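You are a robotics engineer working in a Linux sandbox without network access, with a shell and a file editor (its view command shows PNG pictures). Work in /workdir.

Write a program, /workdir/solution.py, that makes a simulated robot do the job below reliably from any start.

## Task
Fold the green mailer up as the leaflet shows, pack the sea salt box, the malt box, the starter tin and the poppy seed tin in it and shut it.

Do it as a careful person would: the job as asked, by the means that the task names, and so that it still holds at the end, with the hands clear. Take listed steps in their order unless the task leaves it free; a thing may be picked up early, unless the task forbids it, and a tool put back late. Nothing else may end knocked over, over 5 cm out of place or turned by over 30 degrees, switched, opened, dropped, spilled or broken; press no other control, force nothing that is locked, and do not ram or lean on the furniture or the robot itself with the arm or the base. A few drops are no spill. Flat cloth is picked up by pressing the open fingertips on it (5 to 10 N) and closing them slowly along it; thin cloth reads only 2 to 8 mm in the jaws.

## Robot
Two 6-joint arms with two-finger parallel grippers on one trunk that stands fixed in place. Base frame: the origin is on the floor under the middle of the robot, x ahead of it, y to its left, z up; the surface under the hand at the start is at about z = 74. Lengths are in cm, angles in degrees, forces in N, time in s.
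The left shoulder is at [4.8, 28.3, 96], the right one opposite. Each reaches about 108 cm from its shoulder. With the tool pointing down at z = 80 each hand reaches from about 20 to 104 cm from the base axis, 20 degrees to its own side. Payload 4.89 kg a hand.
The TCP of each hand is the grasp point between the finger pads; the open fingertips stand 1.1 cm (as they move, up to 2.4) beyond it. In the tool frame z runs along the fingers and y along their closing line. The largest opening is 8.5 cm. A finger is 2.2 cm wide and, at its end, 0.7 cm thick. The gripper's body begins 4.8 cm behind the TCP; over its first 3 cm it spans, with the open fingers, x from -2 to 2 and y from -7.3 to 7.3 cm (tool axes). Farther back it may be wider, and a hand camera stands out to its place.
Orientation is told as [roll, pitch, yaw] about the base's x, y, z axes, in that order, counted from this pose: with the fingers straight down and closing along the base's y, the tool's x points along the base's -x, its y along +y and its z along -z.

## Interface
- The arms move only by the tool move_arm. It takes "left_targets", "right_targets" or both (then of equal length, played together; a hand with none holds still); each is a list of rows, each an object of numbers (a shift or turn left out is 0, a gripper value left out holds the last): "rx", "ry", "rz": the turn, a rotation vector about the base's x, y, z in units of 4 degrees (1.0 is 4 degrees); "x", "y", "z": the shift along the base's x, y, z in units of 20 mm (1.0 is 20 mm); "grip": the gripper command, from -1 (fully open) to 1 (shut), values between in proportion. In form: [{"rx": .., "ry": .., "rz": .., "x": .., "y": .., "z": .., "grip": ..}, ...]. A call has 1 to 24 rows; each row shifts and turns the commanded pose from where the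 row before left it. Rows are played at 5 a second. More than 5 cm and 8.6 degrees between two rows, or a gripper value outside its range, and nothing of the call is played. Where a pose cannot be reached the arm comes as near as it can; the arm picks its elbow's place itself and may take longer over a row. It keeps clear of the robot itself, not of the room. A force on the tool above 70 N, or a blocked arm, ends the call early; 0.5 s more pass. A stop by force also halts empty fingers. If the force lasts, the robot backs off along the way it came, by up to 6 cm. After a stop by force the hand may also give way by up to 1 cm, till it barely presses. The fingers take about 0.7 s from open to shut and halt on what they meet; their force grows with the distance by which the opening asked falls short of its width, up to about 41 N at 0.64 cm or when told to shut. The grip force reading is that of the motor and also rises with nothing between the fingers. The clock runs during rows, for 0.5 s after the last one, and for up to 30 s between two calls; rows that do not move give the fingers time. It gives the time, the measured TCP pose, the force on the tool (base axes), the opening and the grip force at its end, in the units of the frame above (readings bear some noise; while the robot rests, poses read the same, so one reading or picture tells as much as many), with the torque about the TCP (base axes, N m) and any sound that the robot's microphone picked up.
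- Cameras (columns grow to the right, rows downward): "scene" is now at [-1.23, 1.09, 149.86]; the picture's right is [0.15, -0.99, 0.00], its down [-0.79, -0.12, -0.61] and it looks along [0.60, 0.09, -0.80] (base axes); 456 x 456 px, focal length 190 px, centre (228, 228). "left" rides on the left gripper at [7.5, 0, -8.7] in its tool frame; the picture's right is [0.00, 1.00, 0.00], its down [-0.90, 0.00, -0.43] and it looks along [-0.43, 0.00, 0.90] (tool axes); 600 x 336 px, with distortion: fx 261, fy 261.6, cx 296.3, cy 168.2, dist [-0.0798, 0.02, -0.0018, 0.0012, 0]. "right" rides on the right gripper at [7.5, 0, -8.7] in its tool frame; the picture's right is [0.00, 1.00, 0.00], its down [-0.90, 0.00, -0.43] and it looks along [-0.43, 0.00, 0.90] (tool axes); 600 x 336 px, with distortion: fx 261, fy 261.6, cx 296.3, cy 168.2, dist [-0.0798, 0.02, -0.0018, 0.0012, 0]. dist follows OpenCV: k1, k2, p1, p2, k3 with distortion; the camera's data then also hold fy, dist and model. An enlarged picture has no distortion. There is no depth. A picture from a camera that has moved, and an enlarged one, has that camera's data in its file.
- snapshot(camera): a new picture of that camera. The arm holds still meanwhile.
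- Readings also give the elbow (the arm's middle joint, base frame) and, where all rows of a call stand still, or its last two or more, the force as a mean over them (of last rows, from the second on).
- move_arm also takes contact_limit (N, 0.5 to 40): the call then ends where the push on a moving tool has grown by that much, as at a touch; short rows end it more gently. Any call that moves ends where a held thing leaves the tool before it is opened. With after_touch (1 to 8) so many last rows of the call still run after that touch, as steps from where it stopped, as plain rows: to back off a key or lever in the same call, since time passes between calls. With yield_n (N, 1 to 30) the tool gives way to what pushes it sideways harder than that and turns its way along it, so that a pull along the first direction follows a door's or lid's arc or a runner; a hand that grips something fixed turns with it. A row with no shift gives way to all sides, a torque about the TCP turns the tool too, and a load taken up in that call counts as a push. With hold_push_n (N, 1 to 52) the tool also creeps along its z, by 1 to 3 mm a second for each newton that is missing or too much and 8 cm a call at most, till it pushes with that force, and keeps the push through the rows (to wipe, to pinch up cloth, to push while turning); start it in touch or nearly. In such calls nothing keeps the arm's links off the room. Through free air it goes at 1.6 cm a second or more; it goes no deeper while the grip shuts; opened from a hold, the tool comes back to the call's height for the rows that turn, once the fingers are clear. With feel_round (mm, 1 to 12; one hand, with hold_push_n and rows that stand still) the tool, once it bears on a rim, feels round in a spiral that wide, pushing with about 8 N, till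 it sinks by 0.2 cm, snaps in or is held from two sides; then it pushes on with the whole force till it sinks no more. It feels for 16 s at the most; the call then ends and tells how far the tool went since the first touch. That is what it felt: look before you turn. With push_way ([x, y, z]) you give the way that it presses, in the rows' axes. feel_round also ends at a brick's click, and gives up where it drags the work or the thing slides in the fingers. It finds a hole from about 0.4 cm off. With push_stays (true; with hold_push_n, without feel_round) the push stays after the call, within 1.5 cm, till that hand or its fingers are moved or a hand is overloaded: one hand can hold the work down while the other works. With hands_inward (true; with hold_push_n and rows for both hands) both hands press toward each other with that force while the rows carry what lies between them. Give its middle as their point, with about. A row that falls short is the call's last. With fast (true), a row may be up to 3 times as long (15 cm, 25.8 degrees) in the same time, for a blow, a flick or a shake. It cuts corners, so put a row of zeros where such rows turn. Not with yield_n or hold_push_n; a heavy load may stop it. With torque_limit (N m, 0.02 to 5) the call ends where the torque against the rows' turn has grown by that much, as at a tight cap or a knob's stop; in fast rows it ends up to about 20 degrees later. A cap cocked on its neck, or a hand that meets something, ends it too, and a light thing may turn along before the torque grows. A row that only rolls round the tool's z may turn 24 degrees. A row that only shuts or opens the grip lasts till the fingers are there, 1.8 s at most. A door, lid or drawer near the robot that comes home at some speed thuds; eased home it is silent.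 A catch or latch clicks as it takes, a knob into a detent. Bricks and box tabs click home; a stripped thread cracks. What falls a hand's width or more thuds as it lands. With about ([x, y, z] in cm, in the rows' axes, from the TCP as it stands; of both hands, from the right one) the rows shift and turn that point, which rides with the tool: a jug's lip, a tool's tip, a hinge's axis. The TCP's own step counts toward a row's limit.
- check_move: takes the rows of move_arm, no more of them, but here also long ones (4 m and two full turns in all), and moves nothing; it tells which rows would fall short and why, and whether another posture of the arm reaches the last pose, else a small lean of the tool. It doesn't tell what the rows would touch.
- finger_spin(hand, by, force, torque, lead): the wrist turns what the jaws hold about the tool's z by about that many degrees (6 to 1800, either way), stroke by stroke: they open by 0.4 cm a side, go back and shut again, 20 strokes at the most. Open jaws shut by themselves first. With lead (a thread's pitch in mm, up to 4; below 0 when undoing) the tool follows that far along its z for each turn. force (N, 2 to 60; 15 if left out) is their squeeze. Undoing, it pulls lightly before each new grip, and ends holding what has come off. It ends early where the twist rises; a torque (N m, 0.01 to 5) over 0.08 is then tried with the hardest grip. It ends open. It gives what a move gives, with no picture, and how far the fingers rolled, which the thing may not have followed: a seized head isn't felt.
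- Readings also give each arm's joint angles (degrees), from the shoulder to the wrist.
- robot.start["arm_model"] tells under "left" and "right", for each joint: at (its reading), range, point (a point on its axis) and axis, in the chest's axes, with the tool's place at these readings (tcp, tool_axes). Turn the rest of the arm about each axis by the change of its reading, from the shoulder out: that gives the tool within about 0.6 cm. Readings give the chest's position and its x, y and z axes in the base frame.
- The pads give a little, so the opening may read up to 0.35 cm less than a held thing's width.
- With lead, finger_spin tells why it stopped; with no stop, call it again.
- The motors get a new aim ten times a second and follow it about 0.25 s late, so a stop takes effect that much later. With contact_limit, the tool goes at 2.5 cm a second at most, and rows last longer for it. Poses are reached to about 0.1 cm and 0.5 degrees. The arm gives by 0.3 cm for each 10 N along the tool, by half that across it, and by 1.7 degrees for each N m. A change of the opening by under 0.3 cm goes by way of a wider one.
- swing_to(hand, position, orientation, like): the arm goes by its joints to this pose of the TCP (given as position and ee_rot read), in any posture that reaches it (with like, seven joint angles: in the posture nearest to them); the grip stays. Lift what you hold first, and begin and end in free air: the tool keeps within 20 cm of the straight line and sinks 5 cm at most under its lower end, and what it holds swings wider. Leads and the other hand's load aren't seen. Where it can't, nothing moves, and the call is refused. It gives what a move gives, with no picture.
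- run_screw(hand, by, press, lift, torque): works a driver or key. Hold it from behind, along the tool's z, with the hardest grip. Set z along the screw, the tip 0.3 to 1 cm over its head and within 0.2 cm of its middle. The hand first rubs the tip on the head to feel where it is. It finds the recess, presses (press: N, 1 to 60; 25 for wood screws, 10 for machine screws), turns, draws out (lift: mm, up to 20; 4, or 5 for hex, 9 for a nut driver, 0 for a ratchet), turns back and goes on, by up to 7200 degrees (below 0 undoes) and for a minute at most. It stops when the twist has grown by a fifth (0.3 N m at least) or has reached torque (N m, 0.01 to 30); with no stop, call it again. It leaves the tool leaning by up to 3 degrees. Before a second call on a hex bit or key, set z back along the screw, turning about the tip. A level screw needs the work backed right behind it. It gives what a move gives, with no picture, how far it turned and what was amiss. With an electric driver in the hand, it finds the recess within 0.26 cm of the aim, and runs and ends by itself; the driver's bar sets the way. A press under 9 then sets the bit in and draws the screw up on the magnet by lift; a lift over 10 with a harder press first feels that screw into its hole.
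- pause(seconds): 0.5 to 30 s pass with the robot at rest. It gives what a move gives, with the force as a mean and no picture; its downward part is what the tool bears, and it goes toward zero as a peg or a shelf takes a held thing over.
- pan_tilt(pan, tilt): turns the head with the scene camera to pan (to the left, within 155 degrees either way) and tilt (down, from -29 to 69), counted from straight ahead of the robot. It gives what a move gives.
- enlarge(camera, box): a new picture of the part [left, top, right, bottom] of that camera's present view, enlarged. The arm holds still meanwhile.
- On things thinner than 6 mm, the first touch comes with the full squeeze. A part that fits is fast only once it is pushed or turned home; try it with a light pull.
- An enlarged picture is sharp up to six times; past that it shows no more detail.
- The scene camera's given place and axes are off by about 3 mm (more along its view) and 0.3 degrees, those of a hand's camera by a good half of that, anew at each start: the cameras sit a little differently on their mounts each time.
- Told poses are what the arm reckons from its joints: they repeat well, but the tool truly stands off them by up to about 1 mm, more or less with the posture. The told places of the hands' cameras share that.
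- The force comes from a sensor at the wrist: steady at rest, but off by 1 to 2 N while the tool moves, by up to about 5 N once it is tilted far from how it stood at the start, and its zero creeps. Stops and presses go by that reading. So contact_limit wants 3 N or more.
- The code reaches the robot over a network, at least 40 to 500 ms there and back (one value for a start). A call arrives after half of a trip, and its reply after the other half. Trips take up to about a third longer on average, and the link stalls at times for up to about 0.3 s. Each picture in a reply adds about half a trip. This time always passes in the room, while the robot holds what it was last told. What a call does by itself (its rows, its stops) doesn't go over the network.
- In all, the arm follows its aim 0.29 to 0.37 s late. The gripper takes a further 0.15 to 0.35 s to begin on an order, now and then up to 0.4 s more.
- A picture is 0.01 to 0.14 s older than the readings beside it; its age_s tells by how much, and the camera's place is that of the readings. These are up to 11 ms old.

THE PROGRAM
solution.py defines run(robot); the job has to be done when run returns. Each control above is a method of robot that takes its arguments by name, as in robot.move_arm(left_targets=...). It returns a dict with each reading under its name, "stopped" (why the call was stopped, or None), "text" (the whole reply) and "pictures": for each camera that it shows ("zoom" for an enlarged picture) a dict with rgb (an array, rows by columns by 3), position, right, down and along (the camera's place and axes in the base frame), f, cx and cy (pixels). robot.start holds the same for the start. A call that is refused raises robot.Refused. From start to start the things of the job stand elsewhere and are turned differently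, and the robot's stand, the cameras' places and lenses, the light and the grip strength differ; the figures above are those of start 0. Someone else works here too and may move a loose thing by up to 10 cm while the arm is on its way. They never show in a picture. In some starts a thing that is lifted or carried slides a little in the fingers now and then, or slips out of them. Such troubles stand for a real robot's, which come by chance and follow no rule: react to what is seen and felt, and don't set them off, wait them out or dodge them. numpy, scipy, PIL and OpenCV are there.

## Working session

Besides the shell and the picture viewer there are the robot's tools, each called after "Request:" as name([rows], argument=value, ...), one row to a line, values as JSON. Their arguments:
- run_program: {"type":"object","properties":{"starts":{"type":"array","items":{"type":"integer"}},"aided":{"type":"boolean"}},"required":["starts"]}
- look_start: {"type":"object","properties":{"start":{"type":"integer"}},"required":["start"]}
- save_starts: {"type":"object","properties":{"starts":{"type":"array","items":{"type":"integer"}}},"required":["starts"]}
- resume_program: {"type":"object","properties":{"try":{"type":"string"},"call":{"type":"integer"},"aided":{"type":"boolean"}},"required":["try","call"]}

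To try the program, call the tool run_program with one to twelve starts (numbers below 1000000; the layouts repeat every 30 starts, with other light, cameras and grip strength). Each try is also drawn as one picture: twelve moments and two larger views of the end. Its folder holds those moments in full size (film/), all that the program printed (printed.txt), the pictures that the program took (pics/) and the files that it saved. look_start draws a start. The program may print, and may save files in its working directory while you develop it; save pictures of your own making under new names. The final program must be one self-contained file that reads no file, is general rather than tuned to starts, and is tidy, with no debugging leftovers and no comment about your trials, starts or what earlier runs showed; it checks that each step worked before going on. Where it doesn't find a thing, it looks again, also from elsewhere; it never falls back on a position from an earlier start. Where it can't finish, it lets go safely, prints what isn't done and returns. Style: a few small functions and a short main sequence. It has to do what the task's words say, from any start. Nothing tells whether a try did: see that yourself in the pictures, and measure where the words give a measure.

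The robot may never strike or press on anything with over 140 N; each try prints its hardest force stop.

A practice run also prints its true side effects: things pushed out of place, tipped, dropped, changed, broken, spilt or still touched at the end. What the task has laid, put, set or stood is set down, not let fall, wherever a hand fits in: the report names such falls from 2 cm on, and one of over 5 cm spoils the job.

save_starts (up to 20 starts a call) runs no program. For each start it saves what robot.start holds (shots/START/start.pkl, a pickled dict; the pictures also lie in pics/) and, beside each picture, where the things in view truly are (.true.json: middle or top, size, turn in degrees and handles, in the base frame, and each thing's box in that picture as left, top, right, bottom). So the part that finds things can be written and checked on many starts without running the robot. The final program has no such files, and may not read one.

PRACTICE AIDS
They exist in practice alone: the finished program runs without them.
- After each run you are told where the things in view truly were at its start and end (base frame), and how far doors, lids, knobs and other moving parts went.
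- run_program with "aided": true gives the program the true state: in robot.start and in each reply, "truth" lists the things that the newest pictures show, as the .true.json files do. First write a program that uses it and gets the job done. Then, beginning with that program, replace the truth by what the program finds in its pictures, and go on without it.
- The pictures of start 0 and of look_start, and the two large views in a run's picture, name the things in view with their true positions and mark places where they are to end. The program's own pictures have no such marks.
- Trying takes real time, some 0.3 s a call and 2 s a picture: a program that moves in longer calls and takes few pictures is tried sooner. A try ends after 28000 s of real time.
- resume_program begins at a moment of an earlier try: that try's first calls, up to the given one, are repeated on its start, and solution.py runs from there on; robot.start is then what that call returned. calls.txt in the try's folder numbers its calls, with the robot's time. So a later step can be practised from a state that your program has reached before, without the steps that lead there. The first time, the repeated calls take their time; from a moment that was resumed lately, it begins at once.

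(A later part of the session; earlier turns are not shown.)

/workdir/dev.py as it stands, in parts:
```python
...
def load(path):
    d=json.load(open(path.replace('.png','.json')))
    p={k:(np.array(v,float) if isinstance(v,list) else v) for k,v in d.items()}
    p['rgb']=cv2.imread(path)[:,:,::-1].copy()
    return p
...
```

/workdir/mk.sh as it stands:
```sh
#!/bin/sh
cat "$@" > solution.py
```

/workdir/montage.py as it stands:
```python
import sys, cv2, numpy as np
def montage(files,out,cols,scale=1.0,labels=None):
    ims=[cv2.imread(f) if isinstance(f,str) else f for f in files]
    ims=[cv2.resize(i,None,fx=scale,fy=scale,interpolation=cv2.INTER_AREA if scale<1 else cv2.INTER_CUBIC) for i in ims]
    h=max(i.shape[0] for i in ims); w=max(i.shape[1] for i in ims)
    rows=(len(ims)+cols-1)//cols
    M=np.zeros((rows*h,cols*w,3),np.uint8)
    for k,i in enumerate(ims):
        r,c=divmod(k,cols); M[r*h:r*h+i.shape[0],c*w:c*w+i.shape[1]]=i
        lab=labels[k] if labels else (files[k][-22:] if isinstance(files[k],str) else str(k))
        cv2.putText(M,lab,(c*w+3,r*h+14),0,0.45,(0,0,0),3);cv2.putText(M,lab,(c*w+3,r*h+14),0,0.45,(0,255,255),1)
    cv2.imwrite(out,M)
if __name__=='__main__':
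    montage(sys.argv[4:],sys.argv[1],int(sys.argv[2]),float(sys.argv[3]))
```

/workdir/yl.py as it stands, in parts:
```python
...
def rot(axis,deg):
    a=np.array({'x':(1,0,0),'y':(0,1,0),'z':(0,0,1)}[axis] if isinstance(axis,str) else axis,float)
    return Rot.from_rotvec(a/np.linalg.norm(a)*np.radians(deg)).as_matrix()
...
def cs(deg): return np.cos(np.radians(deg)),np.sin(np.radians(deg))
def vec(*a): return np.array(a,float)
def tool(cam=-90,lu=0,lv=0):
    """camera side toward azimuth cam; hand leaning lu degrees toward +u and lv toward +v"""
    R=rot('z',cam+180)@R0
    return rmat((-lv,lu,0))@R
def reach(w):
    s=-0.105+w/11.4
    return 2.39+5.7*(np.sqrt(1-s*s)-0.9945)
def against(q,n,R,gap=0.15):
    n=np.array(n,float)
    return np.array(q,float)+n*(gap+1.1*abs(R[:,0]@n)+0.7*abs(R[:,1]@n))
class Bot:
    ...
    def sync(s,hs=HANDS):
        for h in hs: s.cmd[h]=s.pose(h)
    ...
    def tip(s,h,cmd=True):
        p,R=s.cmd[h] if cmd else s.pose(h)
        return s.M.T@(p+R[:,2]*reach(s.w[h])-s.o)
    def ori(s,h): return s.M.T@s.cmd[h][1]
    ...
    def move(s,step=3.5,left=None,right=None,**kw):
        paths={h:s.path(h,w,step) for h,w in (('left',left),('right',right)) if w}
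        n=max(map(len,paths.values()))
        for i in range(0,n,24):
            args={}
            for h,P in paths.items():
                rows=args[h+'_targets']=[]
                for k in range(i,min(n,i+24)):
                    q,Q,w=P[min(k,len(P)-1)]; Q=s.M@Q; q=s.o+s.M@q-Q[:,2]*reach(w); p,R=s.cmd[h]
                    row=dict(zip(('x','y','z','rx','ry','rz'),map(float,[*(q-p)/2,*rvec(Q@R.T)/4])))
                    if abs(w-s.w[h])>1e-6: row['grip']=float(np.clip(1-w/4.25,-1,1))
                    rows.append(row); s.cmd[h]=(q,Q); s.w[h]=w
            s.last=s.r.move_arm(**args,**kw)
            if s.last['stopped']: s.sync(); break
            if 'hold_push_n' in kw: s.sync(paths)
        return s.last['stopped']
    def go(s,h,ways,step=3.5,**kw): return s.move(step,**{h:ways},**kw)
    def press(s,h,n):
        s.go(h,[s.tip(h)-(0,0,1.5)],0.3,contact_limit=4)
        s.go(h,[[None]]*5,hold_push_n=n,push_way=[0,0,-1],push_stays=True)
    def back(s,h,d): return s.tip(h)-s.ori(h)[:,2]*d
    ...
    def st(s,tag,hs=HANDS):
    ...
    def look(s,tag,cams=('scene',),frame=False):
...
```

Request:
resume_program(try="runs/017_start13", call=24, aided=true)

```text
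start 13: the program ran to its end; ended at 111 s after 40 calls; force stops 1, the hardest at 70 N; side effects: none; picture: runs/018_start13/film.png
truly, at the start (base frame, cm): green mailer middle [73.3, -0.8, 74.1], turned -92.0 degrees; sea salt box middle [98.5, 17.3, 74.9], turned -87.0 degrees; green mailer inside top [73.7, -0.8, 74.3], turned -92.0 degrees; malt box middle [95.3, -21.2, 74.9], turned -102.0 degrees; starter tin middle [73.9, 34.3, 74.9], turned 20.0 degrees; poppy seed tin middle [79.3, -27.0, 74.9], turned -51.0 degrees; green mailer right inner wall middle [72.7, -19.9, 74.1], turned to 0.0 degrees (shut 90.0, open 0.0); green mailer right wall top middle [72.8, -16.6, 74.1], turned to 0.0 degrees (shut 90.0, open 0.0); green mailer right front ear middle [64.6, -11.9, 74.1], turned to -0.0 degrees (shut 90.0, open 0.0); green mailer right outer wall middle [72.9, -13.2, 74.1], turned to -0.0 degrees (shut 90.0, open 0.0); green mailer right back ear middle [81.2, -12.5, 74.1], turned to 0.0 degrees (shut 90.0, open 0.0); green mailer left front ear middle [65.3, 10.8, 74.1], turned to -0.0 degrees (shut 90.0, open 0.0); green mailer front wall middle [64.8, -0.6, 74.1], turned to 0.0 degrees (shut 90.0, open 0.0); green mailer left wall top middle [73.7, 14.9, 74.1], turned to 0.0 degrees (shut 90.0, open 0.0); green mailer left inner wall middle [73.8, 18.3, 74.1], turned to 0.0 degrees (shut 90.0, open 0.0); green mailer left outer wall middle [73.6, 11.6, 74.1], turned to -0.0 degrees (shut 90.0, open 0.0)
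truly, at the end (base frame, cm): green mailer middle [66.8, 1.4, 74.1], turned -90.0 degrees; sea salt box middle [98.5, 17.3, 74.9], turned -87.0 degrees; green mailer inside top [67.2, 1.4, 74.3], turned -90.0 degrees; malt box middle [95.3, -21.2, 74.9], turned -102.0 degrees; starter tin middle [73.9, 34.3, 74.9], turned 20.0 degrees; poppy seed tin middle [79.3, -27.0, 74.9], turned -51.0 degrees; green mailer left lid wing middle [73.4, 11.8, 85.3], turned to 0.0 degrees (shut 90.0, open 0.0); green mailer left front ear middle [60.5, 12.8, 76.9], turned to -1.2 degrees (shut 90.0, open 0.0); green mailer left back ear middle [73.1, 12.7, 77.0], turned to -1.0 degrees (shut 90.0, open 0.0); green mailer left outer wall middle [66.9, 13.8, 74.2], turned to 0.1 degrees (shut 90.0, open 0.0); green mailer left wall top middle [66.9, 17.1, 74.2], turned to -0.4 degrees (shut 90.0, open 0.0); green mailer lid middle [73.4, 1.3, 85.3], turned to 19.5 degrees (shut 90.0, open 0.0); green mailer front wall middle [60.5, 1.4, 77.0], turned to 71.7 degrees (shut 90.0, open 0.0); green mailer left inner wall middle [66.9, 20.5, 74.2], turned to 0.4 degrees (shut 90.0, open 0.0); green mailer tuck flap middle [72.7, 1.3, 93.2], turned to -0.0 degrees (shut 90.0, open 0.0); green mailer right front ear middle [60.4, -10.0, 76.9], turned to -1.2 degrees (shut 90.0, open 0.0)
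truly, parts that move: green mailer right inner wall turns from 90 (shut) to 0 (open) degrees: 0 at the start, 0 to 0.2 on the way, 0.1 at the end; green mailer right wall top turns from 90 (shut) to 0 (open) degrees: 0 at the start, -0.1 to 0 on the way, -0.1 at the end; green mailer right front ear turns from 90 (shut) to 0 (open) degrees: -0 at the start, -1.2 to 0.1 on the way, -1.2 at the end; green mailer right outer wall turns from 90 (shut) to 0 (open) degrees: -0 at the start, -0 to 0.3 on the way, 0.3 at the end; green mailer right back ear turns from 90 (shut) to 0 (open) degrees: 0 at the start, -6.8 to 0 on the way, -1.1 at the end; green mailer left front ear turns from 90 (shut) to 0 (open) degrees: -0 at the start, -1.2 to 2 on the way, -1.2 at the end; green mailer front wall turns from 90 (shut) to 0 (open) degrees: 0 at the start, -3.1 to 133.1 on the way, 71.7 at the end; green mailer left wall top turns from 90 (shut) to 0 (open) degrees: 0 at the start, -0.5 to 0 on the way, -0.4 at the end
  LOOK start: [67.3, 0.0, 74.2] yaw -90.0 tilt 0  
  LOOK saw: [-0.  -0.2  1.8] yaw -90.0 tilt 12  FW=-3
under t=46.8 | l: [-3.03 -11.17 -0.34] F[0.7 -0.8 1.7] w0.0 | r: [8.56 17.51 1.36] F[2.5 -0.8 -5.1] w0.0
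hold t=53.6 | l: [-2.07 0.12 0.90] F[-2.1 1.4 6.9] w0.0 | r: [8.55 17.46 1.26] F[2.1 -2.1 -7.8] w0.0
  LOOK held: [-0.3 -0.1  0.2] yaw -88.0 tilt 0  BW=10 LID=4 RLW=29
up40 t=56.3 | l: [-2.22 0.23 0.88] F[-4.9 2.3 13.4] w0.0 | r: [6.57 15.65 7.09] F[5.4 -0.9 -8.9] w0.0
  LOOK 40: [-0.7  0.2  0.1] yaw -81.0 tilt 0  BW=38 LID=7 RLW=37
up70 t=58.9 | l: [-2.18 0.18 0.88] F[-5.4 -0.8 13.8] w0.0 | r: [5.70 10.46 11.44] F[2.2 0.6 -4.6] w0.0
  LOOK 70: [-0.8  0.2  0.1] yaw -78.0 tilt 0  BW=75 LID=7 RLW=19
up115 t=62.1 | l: [-2.08 -0.02 0.89] F[-1.5 -8.2 13.6] w0.0 | r: [5.06 1.33 12.12] F[1.9 6.2 2.8] w0.0 ERR[0.06 0.25 0.41]
  LOOK 115: [-0.5 -0.2  0.1] yaw -89.0 tilt 0  BW=109 LID=6 RLW=17
  LOOK rel: [-0.6 -0.3  0.1] yaw -91.0 tilt 0  BW=49 LID=9 RLW=9
140 t=77.9 | l: [-16.95 -0.07 0.50] F[0.5 -6.5 18.9] w0.0 | r: [5.03 -3.46 8.68] F[-0.0 -0.6 -1.1] w0.0
  LOOK 140: [-1.6 -1.5  0.2] yaw -94.0 tilt 0  LID=5 RLW=13
164 t=80.3 | l: [-16.95 -0.06 0.50] F[0.7 -5.6 19.4] w0.0 | r: [4.97 -6.17 4.25] F[-0.2 1.1 2.9] w0.0
  LOOK 164: [-1.6 -1.5  0.2] yaw -95.0 tilt 0  LBE=-7 LID=43 RBE=-7 RLW=13
  LOOK rel: [-1.6 -1.5  0.2] yaw -95.0 tilt 0  LID=20 RLW=13
  LOOK mid: [65.8, 1.6, 74.2] yaw -95.0 tilt 0  BW=77 LID=20 RLW=13
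hold t=98.2 | l: [-4.01 1.92 0.64] F[-0.1 -4.0 19.1] w0.0 | r: [4.52 -14.90 -1.99] F[0.5 -0.1 -0.3] w0.0
90 t=102.0 | l: [-4.00 2.08 0.62] F[1.0 0.2 19.7] w0.0 | r: [4.50 -6.64 4.23] F[-1.2 -4.5 -2.6] w0.0
  LOOK 90: [0.1 0.3 0.1] yaw -93.0 tilt 0  BW=76 FW=83 LID=20
160 t=104.7 | l: [-4.08 2.16 0.76] F[0.0 -0.4 2.5] w0.0 | r: [4.49 -2.00 3.54] F[-0.1 -1.3 1.4] w0.0 | STOP stopped in row 7 (left hand): the force on the tool passed its limit at 70 N (the readings are from after the stop); the commanded pose is now the measured one
  LOOK 160: [0.1 1.  0.1] yaw -90.0 tilt 0  BW=75 FW=133 LID=20
  LOOK rel: [0.2 1.  0.1] yaw -90.0 tilt 0  BW=75 FW=72 LID=20
  LOOK free: [0.1 1.  0.1] yaw -90.0 tilt 0  FW=72 LID=20
```

```bash
cd /workdir && ls runs/018_start13/pics | grep png | tr '\n' ' '; F=$(ls runs/018_start13/pics/*zoom.png | tail -12); set -- $F; python montage.py v/m.png 3 0.9 $3 $5 $6 $9 ${10} ${12}; python -c "
import cv2;print(cv2.imread('v/m.png').shape)"; grep -n "" runs/018_start13/calls.txt | tail -42 | awk '{printf "%s %s %s; ", $1,$2,$4}' | sed 's/[0-9]*://g'
```

```text
032_scene.png 033_zoom.png 037_right.png 043_zoom.png 046_zoom.png 048_zoom.png 051_zoom.png 053_zoom.png 060_zoom.png 062_zoom.png 065_zoom.png 067_zoom.png 074_zoom.png 076_zoom.png 079_zoom.png 081_zoom.png (820, 1230, 3)
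23 35.6 move_arm; 24 37.4 move_arm; 25 37.7 snapshot; 26 38.1 enlarge; 27 41.7 move_arm; 28 43.6 move_arm; 29 43.9 snapshot; 30 46.8 move_arm; 31 50.1 move_arm; 32 51.7 move_arm; 33 53.6 move_arm; 34 53.9 enlarge; 35 56.3 move_arm; 36 56.7 enlarge; 37 58.9 move_arm; 38 59.2 enlarge; 39 62.1 move_arm; 40 62.4 enlarge; 41 66.0 move_arm; 42 66.3 enlarge; 43 69.0 move_arm; 44 70.5 move_arm; 45 72.5 move_arm; 46 77.9 move_arm; 47 78.2 enlarge; 48 80.3 move_arm; 49 80.6 enlarge; 50 86.3 move_arm; 51 86.6 enlarge; 52 88.6 move_arm; 53 88.9 enlarge; 54 94.8 move_arm; 55 96.3 move_arm; 56 98.2 move_arm; 57 102.0 move_arm; 58 102.3 enlarge; 59 104.7 move_arm; 60 105.0 enlarge; 61 108.1 move_arm; 62 108.3 enlarge; 63 110.2 move_arm; 64 110.5 enlarge; 
```

View /workdir/v/m.png

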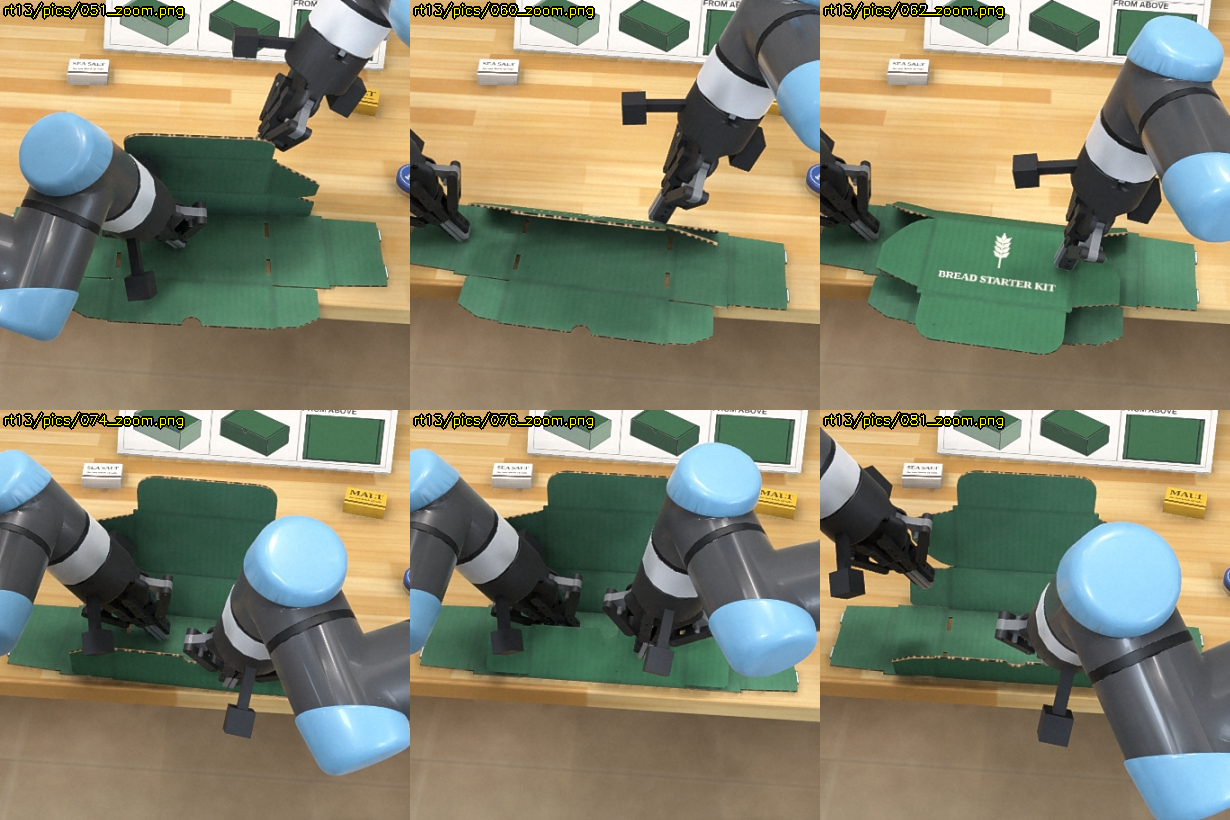

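```bash
cd /workdir
cat > clr.py <<'EOF'
import numpy as np, cv2
from yl import *
def mir(P): return [(-u,v) for u,v in P]
def sym(P): return P+mir(P)[::-1]
PAN={'base':(None,None,None,sym([(9.33,-5.4),(9.33,5.4)])),
 'FW':('base',(0,-5.4),(-1,0),sym([(9.1,-5.4),(9.1,-11.5)])),
 'BW':('base',(0,5.4),(1,0),sym([(9.1,5.4),(9.1,11.5)])),
 'LID':('BW',(0,11.5),(1,0),sym([(8.2,11.5),(8.2,21.95)])),
 'TF':('LID',(0,21.95),(1,0),sym([(7.7,21.95),(7.7,25.5),(7.1,26.9),(5.7,27.5)]))}
for s,k in ((1,'R'),(-1,'L')):
    f=(lambda P:P) if s>0 else mir
    ear=[(9,5.7),(14,5.7),(14,9.8),(11.7,11.2),(9,11.3)]
    PAN[k+'BE']=('BW',(9*s,0),(0,-s),f(ear)); PAN[k+'FE']=('FW',(9*s,0),(0,-s),f([(u,-v) for u,v in ear]))
    PAN[k+'LW']=('LID',(8.2*s,0),(0,-s),f([(8.2,11.8),(9,11.85),(10,12.2),(11,13),(12,14.1),(13.4,16.2),(13.4,19.7),(8.2,21.4)]))
    PAN[k+'OW']=('base',(9.33*s,0),(0,-s),f([(9.33,-5.55),(15.42,-5.55),(15.42,5.55),(9.33,5.55)]))
    PAN[k+'WT']=(k+'OW',(15.42*s,0),(0,-s),f([(15.42,-5.55),(16.1,-5.55),(16.1,5.55),(15.42,5.55)]))
    PAN[k+'IW']=(k+'WT',(16.1*s,0),(0,-s),f([(16.1,-5.1),(22.2,-4.85),(22.2,4.85),(16.1,5.1)]))
def samples(P,s=0.3):
    P=np.array(P,np.float32); out=[]
    for a,b in zip(P,np.roll(P,-1,0)): out+=list(np.linspace(a,b,int(np.linalg.norm(b-a)/0.15)+2))
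    for u in np.arange(P[:,0].min(),P[:,0].max(),s):
        for v in np.arange(P[:,1].min(),P[:,1].max(),s):
            if cv2.pointPolygonTest(P,(float(u),float(v)),False)>0: out.append((u,v))
    return np.c_[np.array(out),np.full(len(out),0.15)]
PTS={k:samples(v[3]) for k,v in PAN.items()}
def frames(A):
    T={}
    for k,(par,p,ax,_) in PAN.items():
        if par is None: T[k]=(np.eye(3),np.zeros(3)); continue
        R=rot((*ax,0),A.get(k,0)); p=vec(*p,0.15); Q,t=T[par]; T[k]=(Q@R,Q@(p-R@p)+t)
    return T
def parts(w):
    e=2.39-reach(w); B=[]; h=w/2
    for s in (1,-1):
        def add(n,x,y0,y1,d0,d1): B.append((n,vec(-x,min(s*y0,s*y1),-d1),vec(x,max(s*y0,s*y1),-d0)))
        add('pad'+'+-'[s<0],1.1,h,h+0.7,0,0.6); add('fing'+'+-'[s<0],1.1,h,h+1.25,0.6,4)
        for d in np.arange(3.8,10.5,0.5):
            add('link'+'+-'[s<0],1.6 if d<6 else 1.9,np.interp(d,(4,7.2-e),(h,min(h,1.5))) if d<7.2-e else 0,np.interp(d+0.25,(4.2,8.7-e),(2.6+h,6.1+h/4.25)),d,d+0.5)
    B+=[('block',vec(-5,-1.8,-14.4+e),vec(-3,1.8,-10.4+e)),('cam',vec(6,-1.3,-13.6+e),vec(9.3,1.3,-10.1+e)),('stalk',vec(3,-0.6,-15+e),vec(8,0.6,-12.5+e))]
    return B,[('body',3.7,10.5-e,21-e),('wrist',5,21-e,33-e)]
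def dist(P,pose):
    q,R,w=pose; L=(P-q)@R; B,C=parts(w); out={}
    for n,lo,hi in B:
        d=np.maximum(lo-L,L-hi); v=(np.linalg.norm(np.maximum(d,0),axis=1)+np.minimum(d.max(1),0)).min(); out[n]=min(out.get(n,99),v)
    for n,r,d0,d1 in C:
        d=np.c_[np.hypot(L[:,0],L[:,1])-r,np.maximum(L[:,2]+d0,-d1-L[:,2])]; out[n]=(np.linalg.norm(np.maximum(d,0),axis=1)+np.minimum(d.max(1),0)).min()
    return out
def hull(pose):
    q,R,w=pose; B,C=parts(w); P=[]
    for n,lo,hi in B: P+=[(n,(x,y,z)) for x in (lo[0],hi[0]) for y in (lo[1],hi[1]) for z in (lo[2],hi[2])]
    for n,r,d0,d1 in C: P+=[(n,(r*cs(a)[0],r*cs(a)[1],-d)) for a in range(0,360,30) for d in np.linspace(d0,d1,5)]
    return [n for n,_ in P],np.array([p for _,p in P])@R.T+q
def chk(tag,A,lim=1.0,**hands):
    T=frames(A); o=[]; hands={h:(np.array(p[0],float),p[1],p[2] if len(p)>2 and p[2] else 0) for h,p in hands.items()}
    for h,pose in hands.items():
        for k,(R,t) in T.items():
            d=dist(PTS[k]@R.T+t,pose); near=sorted((v-0.15,n) for n,v in d.items() if v-0.15<lim)
            tips=[x for x in near if x[1][:3] in('pad','fin')][:1]; rest=[x for x in near if x[1][:3] not in('pad','fin')][:1]
            o+=[f"{h}.{n}~{k} {v:.1f}" for v,n in tips+rest]
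        n,P=hull(pose); z=[(p[2],m) for m,p in zip(n,P) if m[:3] not in('pad','fin')]
        if min(z)[0]<2.3: o.append(f"{h}.{min(z)[1]} z={min(z)[0]:.1f}")
    if len(hands)==2:
        a,b=hands.values(); d=dist(hull(a)[1],b); m=min(d,key=d.get)
        if d[m]<4: o.append(f"hands {m} {d[m]:.1f}")
    print(tag,'|',', '.join(o))
EOF
cat > t.py <<'EOF'
from clr import *
def pt(a,r,u,lu,lv):
    R=tool(180,lu,lv); c,s=cs(a); return [against((u,5.4+r*c,0.15+r*s),(0,s,-c),R),R]
H=((-1,0,0.9),tool(-90,0,-35),8)
for a in (10,30,50,70,90,110,120):
    chk(f's1 {a}',dict(BW=a-3,LID=7),l=H,r=pt(a,12.3,np.interp(a,(10,50,100),(10.5,10.5,5)),np.interp(a,(20,90,160),(58,35,15)),np.interp(a,(10,60,110,160),(0,25,15,0))))
H=((-17,0,0.85),tool(180,-30,0),7)
for a,r in ((70,12),(90,12),(125,12),(130,8),(135,5),(160,5)):
    chk(f's2 {a}',dict(BW=a,LID=0),l=H,r=pt(a,r,np.interp(a,(60,110),(6,2)),np.interp(a,(20,90,160),(58,35,15)),np.interp(a,(10,60,110,160),(0,25,15,10))))
def fp(a,r=4.5):
    R=tool(-90,10,np.interp(a,(60,120),(-30,-15)))
    c,s=cs(a); return [vec(5,-5.4-r*c-0.15*s,0.15+r*s-0.15*c)+R[:,0]*1.1,R]
for a in (0,40,80,115):
    chk(f'fw {a}',dict(BW=88,FW=a),l=((-4,1.3,0.65),tool(-90,-30,0)),r=fp(a))
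P=((-4.5,-5.4,3.6),tool(180,-20,0),0.3)
for e,sv in (('RBE',1),('RFE',-1)):
  for a in (-10,30,60,90,120,160):
    c,s=cs(a); R=tool(-90,45,-sv*np.interp(a,(90,160),(0,15))); q=against((9+3.4*c,sv*(5.4-3.4*s),2.0),(s,sv*c,0),R)
    chk(f'{e} {a}',{'BW':88,'FW':90,'RBE':90,e:a},r=(q,R))
EOF
python t.py
```

```text
s1 10 | l.pad-~base -0.0, r.fing-~RLW -0.7, r.link+~RLW 0.3, r.link+ z=1.8
s1 30 | l.pad-~base -0.0, r.fing-~RLW -0.8, r.link+~RLW -0.2
s1 50 | l.pad-~base -0.0, r.fing-~RLW -0.6, r.link-~RLW -0.0
s1 70 | l.pad-~base -0.0, r.fing-~LID -0.3, r.fing-~RLW -0.2, r.link-~RLW -0.4
s1 90 | l.pad-~base -0.0, r.fing-~LID -0.2, r.link-~LID -0.1, r.link-~TF -0.0, r.fing-~RLW 0.2, r.link-~RLW -0.3
s1 110 | l.pad-~base -0.0, r.fing-~LID 0.0, r.link-~LID 0.7, r.link-~TF 1.0, r.link-~RLW 0.7
s1 120 | l.pad-~base -0.0, l.block~LID -0.2, l.block~TF -0.1, r.pad-~LID 0.1, hands pad- 3.3
s2 70 | l.pad+~LWT 0.9, l.pad-~LIW 0.0, r.fing-~LID -0.4, r.link-~LID -0.4, r.fing-~TF 0.6, r.link-~TF -0.4, r.fing-~RLW -0.0, r.link-~RLW -0.4
s2 90 | l.pad+~LWT 0.9, l.pad-~LIW 0.0, r.fing-~LID -0.2, r.link-~LID -0.4, r.link-~TF -0.4, r.link-~RLW -0.1
s2 125 | l.pad+~LWT 0.9, l.pad-~LIW 0.0, r.pad-~LID 0.1
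s2 130 | l.pad+~LWT 0.9, l.pad-~LIW 0.0, r.pad-~LID 0.1
s2 135 | l.pad+~LWT 0.9, l.pad-~LIW 0.0, r.pad-~BW 0.0, r.fing-~LID 0.2
s2 160 | l.pad+~LWT 0.9, l.pad-~LIW 0.0, r.pad-~BW 0.1, r.pad-~LID 0.4
fw 0 | l.pad+~base 0.0, l.block~LID -0.6, l.block~LLW -0.7, r.fing-~FW -0.6, r.link- z=1.5
fw 40 | l.pad+~base 0.0, l.block~LID -0.6, l.block~LLW -0.7, r.fing+~FW -0.6
fw 80 | l.pad+~base 0.0, l.block~LID -0.6, l.block~LLW -0.7, r.pad+~FW 0.0
fw 115 | l.pad+~base 0.0, l.block~LID -0.6, l.block~LLW -0.7, r.pad-~FW -0.0
RBE -10 | r.fing+~RBE -0.4, r.link+~RBE 0.6, r.link+~RLW 0.1
RBE 30 | r.fing+~RBE -0.0, r.link+~RLW 0.6
RBE 60 | r.fing+~RBE -0.0, r.link+~RLW 0.7
RBE 90 | r.pad+~RBE 0.0
RBE 120 | r.pad+~RBE 0.1, r.block~RLW 1.0
RBE 160 | r.pad-~base 1.0, r.pad+~RBE 0.1, r.block~RLW 0.2
RFE -10 | r.fing+~RFE -0.2, r.link+~RFE 0.6
RFE 30 | r.pad+~RFE 0.0
RFE 60 | r.pad+~RFE 0.0
RFE 90 | r.pad+~RFE 0.0
RFE 120 | r.fing+~RBE 0.9, r.pad+~RFE 0.1
RFE 160 | r.pad-~base 1.0, r.link+~RBE 0.9, r.pad+~RFE 0.0, r.block~RLW 0.7
```

```bash
cd /workdir && cat > f2.py <<'EOF'
ip=np.interp
def back_wall(b):
    def pt(a,r=12.3,u=8.5):
        R=tool(180,ip(a,(15,90,160),(58,30,10)),ip(a,(10,60,100,160),(0,38,25,5)))
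        c,s=cs(a); return [against((u,5.4+r*c,0.15+r*s),(0,s,-c),R),R]
    R=pt(0)[1]
    b.move(left=[[(-3,-11.2,6),tool(-90,-10,0),0],(-3,-11.2,1)],right=[[(19,18,8),R,0]])
    b.go('left',[against((-3,-11.2,-0.45),(0,0,1),b.ori('left'),0)],0.3)
    b.go('right',[against((17,17.5,0),(0,0,1),R,0.4),against((9.5,17.5,0),(0,0,1),R,0.4)],2); b.st('under')
    b.go('left',[(-3,-11.2,1),(-3,-11,5),[(-1,-0.5,6),tool(-90,0,-38),8],(-1,-0.5,2.2)],2)
    b.press('left',14); b.st('hold'); b.look('held')
    for a0,a1 in ((10,40),(50,70),(80,115)):
        b.go('right',[pt(a,u=ip(a,(40,100),(9.5,7))) for a in range(a0,a1+1,5)],2); b.st(f'up{a1}'); b.look(a1)
    b.go('right',[pt(a,u=7) for a in range(105,54,-10)],2); b.look('rel')
    b.go('left',[(-1,-1.5,4),[(-17.5,0,4),tool(180,-30,0),6.5],(-17.5,0,1.9)]); b.press('left',18)
    b.go('right',[pt(a,u=ip(a,(70,110),(7,0))) for a in range(55,126,5)],2); b.st('125'); b.look(125)
    b.go('right',[pt(122,5.2,0)],2); b.st('slid')
    for top in (140,150,160):
        b.go('right',[pt(a,5.2,0) for a in (top-10,top-5,top)],0.5); b.st(top); b.look(top,('left','right'))
    b.go('right',[pt(a,5.2,0) for a in range(150,109,-10)]+[pt(100,8,3),pt(70,10,6)],2); b.look('rel')
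    b.move(right=[b.tip('right')+(14,0,4)],left=[(-17,0,6)])
def front_wall(b):
    def pt(a,r=4.8):
        R=tool(-90,10,ip(a,(60,120),(-30,-15)))
        c,s=cs(a); return [vec(5,-5.4-r*c-0.15*s,0.15+r*s-0.15*c)+R[:,0]*1.1,R]
    b.move(left=[[(-17,0,8),tool(-90,-30,-12),0],(-4,1.3,6),(-4,1.3,1.9)],right=[(21,-5,12),[(5,-15,6),pt(0)[1]],(5,-15,-2)])
    b.press('left',16); b.st('hold')
    b.go('right',[pt(-20,5)]+[pt(a) for a in range(-10,121,10)],1.5); b.st('120'); b.look(120)
    b.go('right',[pt(a) for a in range(110,49,-10)],1.5)
    b.move(right=[b.tip('right')+(0,-2,4),(22,-8,12)],left=[b.back('left',12)]); b.look('free')
def run(robot):
    b=Bot(robot); b.look('start',frame=True)
    back_wall(b); b.look('mid',frame=True); front_wall(b)
EOF
./mk.sh yl.py f2.py
```

```text
(no output)
```

Request:
resume_program(try="runs/017_start13", call=24, aided=true)

```text
start 13: the program ran to its end; ended at 110 s after 45 calls; force stops 0; side effects: none; picture: runs/019_start13/film.png
truly, at the start (base frame, cm): green mailer middle [73.3, -0.8, 74.1], turned -92.0 degrees; sea salt box middle [98.5, 17.3, 74.9], turned -87.0 degrees; green mailer inside top [73.7, -0.8, 74.3], turned -92.0 degrees; malt box middle [95.3, -21.2, 74.9], turned -102.0 degrees; starter tin middle [73.9, 34.3, 74.9], turned 20.0 degrees; poppy seed tin middle [79.3, -27.0, 74.9], turned -51.0 degrees; green mailer right inner wall middle [72.7, -19.9, 74.1], turned to 0.0 degrees (shut 90.0, open 0.0); green mailer right wall top middle [72.8, -16.6, 74.1], turned to 0.0 degrees (shut 90.0, open 0.0); green mailer right front ear middle [64.6, -11.9, 74.1], turned to -0.0 degrees (shut 90.0, open 0.0); green mailer right outer wall middle [72.9, -13.2,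 74.1], turned to -0.0 degrees (shut 90.0, open 0.0); green mailer right back ear middle [81.2, -12.5, 74.1], turned to 0.0 degrees (shut 90.0, open 0.0); green mailer left front ear middle [65.3, 10.8, 74.1], turned to -0.0 degrees (shut 90.0, open 0.0); green mailer front wall middle [64.8, -0.6, 74.1], turned to 0.0 degrees (shut 90.0, open 0.0); green mailer left wall top middle [73.7, 14.9, 74.1], turned to 0.0 degrees (shut 90.0, open 0.0); green mailer left inner wall middle [73.8, 18.3, 74.1], turned to 0.0 degrees (shut 90.0, open 0.0); green mailer left outer wall middle [73.6, 11.6, 74.1], turned to -0.0 degrees (shut 90.0, open 0.0)
truly, at the end (base frame, cm): green mailer middle [63.6, 1.4, 74.2], turned -99.0 degrees; sea salt box middle [98.5, 17.3, 74.9], turned -87.0 degrees; green mailer inside top [64.0, 1.3, 74.3], turned -99.0 degrees; malt box middle [95.3, -21.2, 74.9], turned -102.0 degrees; starter tin middle [73.9, 34.3, 74.9], turned 20.0 degrees; poppy seed tin middle [79.3, -27.0, 74.9], turned -51.0 degrees; green mailer left outer wall middle [65.5, 13.6, 74.2], turned to 0.2 degrees (shut 90.0, open 0.0); green mailer left back ear middle [72.7, 11.4, 76.2], turned to 0.0 degrees (shut 90.0, open 0.0); green mailer left wall top middle [66.0, 17.0, 74.2], turned to -0.6 degrees (shut 90.0, open 0.0); green mailer left lid wing middle [77.1, 9.8, 83.2], turned to 0.0 degrees (shut 90.0, open 0.0); green mailer left inner wall middle [66.6, 20.3, 74.2], turned to 0.5 degrees (shut 90.0, open 0.0); green mailer left front ear middle [57.3, 13.9, 73.2], turned to 2.2 degrees (shut 90.0, open 0.0); green mailer right inner wall middle [60.5, -17.5, 74.2], turned to 0.1 degrees (shut 90.0, open 0.0); green mailer right wall top middle [61.1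, -14.2, 74.2], turned to -0.0 degrees (shut 90.0, open 0.0); green mailer back wall middle [71.0, 0.2, 76.3], turned to 44.8 degrees (shut 90.0, open 0.0); green mailer lid middle [75.5, -0.5, 83.2], turned to 19.0 degrees (shut 90.0, open 0.0)
truly, parts that move: green mailer right inner wall turns from 90 (shut) to 0 (open) degrees: 0 at the start, 0 to 0.1 on the way, 0.1 at the end; green mailer right wall top turns from 90 (shut) to 0 (open) degrees: 0 at the start, -0.1 to 0 on the way, -0 at the end; green mailer right front ear turns from 90 (shut) to 0 (open) degrees: -0 at the start, -0 to -0 on the way, 0 at the end; green mailer right outer wall turns from 90 (shut) to 0 (open) degrees: -0 at the start, -0 to 0.7 on the way, 0 at the end; green mailer right back ear turns from 90 (shut) to 0 (open) degrees: 0 at the start, 0 to 0 on the way, 0 at the end; green mailer left front ear turns from 90 (shut) to 0 (open) degrees: -0 at the start, -0 to 6.3 on the way, 2.2 at the end; green mailer front wall turns from 90 (shut) to 0 (open) degrees: 0 at the start, -21.4 to 2.6 on the way, -21.4 at the end; green mailer left wall top turns from 90 (shut) to 0 (open) degrees: 0 at the start, -0.6 to 0 on the way, -0.6 at the end
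  LOOK start: [67.3, 0.0, 74.2] yaw -90.0 tilt 0  
under t=46.1 | l: [-3.02 -11.16 -0.31] F[0.7 -0.0 2.1] w0.0 | r: [9.58 17.54 1.30] F[2.4 -2.0 -5.7] w0.0
hold t=55.2 | l: [-1.02 -0.35 0.97] F[1.2 2.7 10.0] w8.2 | r: [9.59 17.52 1.26] F[2.8 -1.2 -7.2] w0.0
  LOOK held: [-0.3 -0.2  0.1] yaw -89.0 tilt 0  BW=9 LID=5 RLW=24
up40 t=58.0 | l: [-1.02 -0.38 1.02] F[-0.5 3.0 14.1] w8.0 | r: [9.49 15.63 7.10] F[3.9 -0.5 -7.0] w0.0
  LOOK 40: [-0.4 -0.2  0.1] yaw -88.0 tilt 0  BW=32 LID=8 RLW=30
up70 t=60.1 | l: [-1.02 -0.39 1.01] F[0.0 2.6 14.7] w8.0 | r: [8.74 12.72 10.08] F[2.3 0.8 -5.9] w0.0 ERR[0.49 2.32 -1.34]
  LOOK 70: [-0.4 -0.2  0.1] yaw -88.0 tilt 0  BW=53 LID=8 RLW=20
up115 t=63.2 | l: [-1.00 -0.42 1.02] F[-0.5 2.3 14.1] w8.0 | r: [7.50 3.21 10.22] F[1.4 0.6 -3.8] w0.0 ERR[0.50 2.20 -1.45]
  LOOK 115: [-0.4 -0.2  0.1] yaw -88.0 tilt 0  BW=104 LID=6 RLW=14
  LOOK rel: [-0.4 -0.2  0.1] yaw -88.0 tilt 0  BW=58 LID=2 RLW=13
125 t=75.6 | l: [-17.53 -0.05 0.82] F[0.7 -2.5 18.6] w6.6 | r: [7.01 13.05 9.70] F[2.1 -1.5 -6.2] w0.0 ERR[7.01 14.02 -1.01]
  LOOK 125: [-0.7 -0.9  0.2] yaw -90.0 tilt 0  BW=54 RLW=13
slid t=77.2 | l: [-17.53 -0.05 0.82] F[0.9 -2.2 18.8] w6.6 | r: [7.03 13.16 9.34] F[2.1 -1.5 -4.9] w0.0 ERR[7.03 9.79 4.32]
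140 t=79.1 | l: [-17.53 -0.06 0.82] F[0.7 -1.7 17.9] w6.6 | r: [7.25 11.85 8.88] F[6.0 5.9 8.3] w0.0 ERR[7.25 9.96 4.82]
  LOOK 140: [-0.7 -0.9  0.1] yaw -90.0 tilt 0  BW=57 LID=5 RLW=18
150 t=81.9 | l: [-17.68 -0.07 0.81] F[-3.3 -3.3 18.0] w6.7 | r: [7.44 11.32 8.07] F[12.5 7.3 7.8] w0.0 ERR[7.44 10.11 4.77]
  LOOK 150: [-0.8 -1.3  0.1] yaw -91.0 tilt 0  BW=38 LID=33 RLW=22
160 t=84.6 | l: [-17.68 -0.05 0.81] F[-3.3 -3.0 18.6] w6.7 | r: [6.93 10.40 6.44] F[1.6 -1.0 -3.6] w0.0 ERR[6.93 9.71 4.03]
  LOOK 160: [-0.8 -1.3  0.2] yaw -91.0 tilt 0  BW=55 LID=25 RLW=14
  LOOK rel: [-0.8 -1.3  0.1] yaw -91.0 tilt 0  LID=20 RLW=13
  LOOK mid: [66.0, 0.8, 74.2] yaw -91.0 tilt 0  LID=20 RLW=13
hold t=100.0 | l: [-4.11 1.38 1.37] F[-0.6 -2.7 10.4] w0.0 | r: [4.87 -14.93 -1.50] F[2.1 -1.8 6.6] w0.0
120 t=104.3 | l: [-4.23 1.46 0.66] F[-3.5 -2.3 16.4] w0.0 ERR[-0.11 0.07 -0.71] | r: [5.03 -4.16 4.07] F[0.4 -0.9 -1.2] w0.0
  LOOK 120: [-0.4 -2.3  0.1] yaw -99.0 tilt 0  BW=45 FW=-21 LFE=3
  LOOK free: [-0.6 -2.4  0.2] yaw -99.0 tilt 0  BW=45 LFE=2 LID=19
```

```bash
cd /workdir && python - <<'EOF'
s=open('yl.py').read()
s=s.replace("""            if s.last['stopped']: s.sync(); break
""","""            if s.last['stopped']: s.sync(); break
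            if 'hold_push_n' not in kw and any(np.linalg.norm(s.pose(h)[0]-s.cmd[h][0])>1.0 for h in paths):
                print('SHORT',s.last['text'][:1500]); raise SystemExit
""")
open('yl.py','w').write(s)
EOF
./mk.sh yl.py f2.py
```

```text
(no output)
```

Request:
resume_program(try="runs/017_start13", call=24, aided=true)

```text
start 13: the program ran to its end; ended at 60 s after 12 calls; force stops 0; side effects: kit box is still touched; kit box right dust is still touched; picture: runs/020_start13/film.png
truly, at the start (base frame, cm): green mailer middle [73.3, -0.8, 74.1], turned -92.0 degrees; sea salt box middle [98.5, 17.3, 74.9], turned -87.0 degrees; green mailer inside top [73.7, -0.8, 74.3], turned -92.0 degrees; malt box middle [95.3, -21.2, 74.9], turned -102.0 degrees; starter tin middle [73.9, 34.3, 74.9], turned 20.0 degrees; poppy seed tin middle [79.3, -27.0, 74.9], turned -51.0 degrees; green mailer right inner wall middle [72.7, -19.9, 74.1], turned to 0.0 degrees (shut 90.0, open 0.0); green mailer right wall top middle [72.8, -16.6, 74.1], turned to 0.0 degrees (shut 90.0, open 0.0); green mailer right front ear middle [64.6, -11.9, 74.1], turned to -0.0 degrees (shut 90.0, open 0.0); green mailer right outer wall middle [72.9, -13.2, 74.1], turned to -0.0 degrees (shut 90.0, open 0.0); green mailer right back ear middle [81.2, -12.5, 74.1], turned to 0.0 degrees (shut 90.0, open 0.0); green mailer left front ear middle [65.3, 10.8, 74.1], turned to -0.0 degrees (shut 90.0, open 0.0); green mailer front wall middle [64.8, -0.6, 74.1], turned to 0.0 degrees (shut 90.0, open 0.0); green mailer left wall top middle [73.7, 14.9, 74.1], turned to 0.0 degrees (shut 90.0, open 0.0); green mailer left inner wall middle [73.8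, 18.3, 74.1], turned to 0.0 degrees (shut 90.0, open 0.0); green mailer left outer wall middle [73.6, 11.6, 74.1], turned to -0.0 degrees (shut 90.0, open 0.0)
truly, at the end (base frame, cm): green mailer middle [67.1, 0.5, 74.1], turned -87.0 degrees; sea salt box middle [98.5, 17.3, 74.9], turned -87.0 degrees; green mailer inside top [67.5, 0.5, 74.3], turned -87.0 degrees; malt box middle [95.3, -21.2, 74.9], turned -102.0 degrees; starter tin middle [73.9, 34.3, 74.9], turned 20.0 degrees; poppy seed tin middle [79.3, -27.0, 74.9], turned -51.0 degrees; green mailer right lid wing middle [78.5, -9.1, 84.0], turned to 25.4 degrees (shut 90.0, open 0.0); green mailer front wall middle [58.7, 0.1, 74.2], turned to 1.3 degrees (shut 90.0, open 0.0); green mailer back wall middle [74.4, 0.9, 76.6], turned to 52.4 degrees (shut 90.0, open 0.0); green mailer right back ear middle [74.9, -10.5, 76.5], turned to 0.0 degrees (shut 90.0, open 0.0); green mailer lid middle [78.8, 1.1, 83.5], turned to 7.9 degrees (shut 90.0, open 0.0); green mailer left outer wall middle [66.5, 12.9, 74.2], turned to 0.4 degrees (shut 90.0, open 0.0); green mailer tuck flap middle [82.8, 1.3, 90.4], turned to -0.0 degrees (shut 90.0, open 0.0); green mailer left front ear middle [58.3, 11.5, 74.3], turned to 1.1 degrees (shut 90.0, open 0.0); green mailer right outer wall middle [67.8, -11.9, 74.2], turned to 0.0 degrees (shut 90.0, open 0.0); green mailer left back ear middle [73.7, 12.2, 76.5], turned to 0.0 degrees (shut 90.0, open 0.0)
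truly, parts that move: green mailer right inner wall turns from 90 (shut) to 0 (open) degrees: 0 at the start, 0 to 0.1 on the way, 0.1 at the end; green mailer right wall top turns from 90 (shut) to 0 (open) degrees: 0 at the start, -0.1 to 0 on the way, -0.1 at the end; green mailer right front ear turns from 90 (shut) to 0 (open) degrees: -0 at the start, -0 to -0 on the way, 0 at the end; green mailer right outer wall turns from 90 (shut) to 0 (open) degrees: -0 at the start, -0.1 to 0.1 on the way, 0 at the end; green mailer right back ear turns from 90 (shut) to 0 (open) degrees: 0 at the start, 0 to 0 on the way, 0 at the end; green mailer left front ear turns from 90 (shut) to 0 (open) degrees: -0 at the start, -0 to 1.2 on the way, 1.1 at the end; green mailer front wall turns from 90 (shut) to 0 (open) degrees: 0 at the start, -3.1 to 2.6 on the way, 1.3 at the end; green mailer left wall top turns from 90 (shut) to 0 (open) degrees: 0 at the start, -0.1 to 0 on the way, -0.1 at the end
  LOOK start: [67.3, 0.0, 74.2] yaw -90.0 tilt 0  
under t=46.1 | l: [-3.02 -11.16 -0.31] F[0.7 -0.0 2.1] w0.0 | r: [9.58 17.54 1.30] F[2.4 -2.0 -5.7] w0.0
hold t=54.7 | l: [-0.99 -0.48 1.08] F[-0.2 -3.9 12.8] w8.0 | r: [9.58 17.51 1.27] F[2.6 -0.7 -6.6] w0.0
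  LOOK held: [-0.3 -0.2  0.1] yaw -89.0 tilt 0  BW=9 LID=5 RLW=23
up40 t=58.1 | l: [-0.99 -0.37 1.00] F[-0.7 1.2 12.7] w8.1 | r: [9.55 15.62 7.11] F[4.1 -0.7 -7.1] w0.0
  LOOK 40: [-0.5 -0.2  0.1] yaw -87.0 tilt 0  BW=31 LID=8 RLW=32
SHORT clock: 60.3
left_position: [66.13, 0.99, 76.02]
left_ee_rot: [0.1, -38.2, 0.0]
left_wrist_force: [1.3, 0.8, 14.5]
left_still pressing with: 14
left_moment: [0.24, 0.08, 0.2]
left_width: 8.11
left_gripper_force: 5.2
left_joint angles: [29.6, 49.4, 0.0, 101.5, 185.2, 107.8, 24.0]
left_elbow: [33.71, 25.5, 123.69]
right_position: [81.29, -10.26, 85.48]
right_ee_rot: [-42.6, 38.8, -105.7]
right_wrist_force: [0.7, -2.9, -5.3]
right_moment: [0.71, 0.31, -0.25]
right_width: 0.0
right_gripper_force: 31.3
right_joint angles: [2.0, 82.3, 0.0, 1.5, 42.5, 49.8, 76.4]
right_elbow: [48.11, -39.79, 101.7]
right hand out of reach, approached as far as the arm can: row 4 (row 4: joint 3 at its end (1 is at the shoulder); short by 0.4 cm and 2.0 degrees)
right joints allow a turn about the tool's z of: [90.0, -250.0]
chest position: [-0.03, 0.0, 96.0]
chest axes: [[1.0, 0.0, 0.0003], [0.0, 1.0, 0.0], [-0.0003, 0.0, 1.0]]
head pan, tilt: [4.2, 40.9]
```

```bash
cd /workdir && python - <<'EOF'
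import pickle,numpy as np
s=pickle.load(open('shots/13/start.pkl','rb'))
m=s['arm_model']['right']
print(m.keys() if isinstance(m,dict) else type(m))
for k,v in m.items():
    if isinstance(v,list) and isinstance(v[0],dict):
        for j in v: print(j)
    else: print(k,v)
print([j['range'] for j in s['arm_model']['left']['joints']])
for i in range(0,30,3):
    s=pickle.load(open(f'shots/{i}/start.pkl','rb')); print(i,s['chest position'],s['left_position'],s['right_position'],s['head pan, tilt'],np.round(s['pictures']['scene']['position'],0))
EOF
```

```text
dict_keys(['at', 'range', 'point', 'axis', 'slides', 'tcp', 'tool_axes'])
at [7.47, 20.43, 0.0, 90.51, 110.92, 90.02, 7.48]
range [[-170.0, 170.0], [-95.0, 112.0], [0.0, 0.0], [2.0, 164.0], [-66.0, 273.0], [-170.0, 170.0], [-175.0, 175.0]]
point [[6.0, -42.0, 0.0], [4.21, -28.32, 0.0], [4.21, -28.32, 0.0], [20.62, -39.38, 39.83], [56.92, -34.62, 25.82], [55.27, -22.03, 25.82], [65.18, -20.73, 15.82]]
axis [[0.0, 0.0, 1.0], [-0.13, 0.9915, 0.0], [0.0, 0.0, 0.0], [-0.13, 0.9915, 0.0], [0.13, -0.9915, 0.0], [-0.9915, -0.13, 0.0002], [-0.0002, -0.0003, -1.0]]
slides [False, False, False, False, False, False, False]
tcp [65.18, -20.74, 1.61]
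tool_axes [[-1.0, 0.0002, 0.0002], [0.0002, 1.0, -0.0003], [-0.0002, -0.0003, -1.0]]Traceback (most recent call last):
  File "<stdin>", line 9, in <module>
KeyError: 'joints'
```

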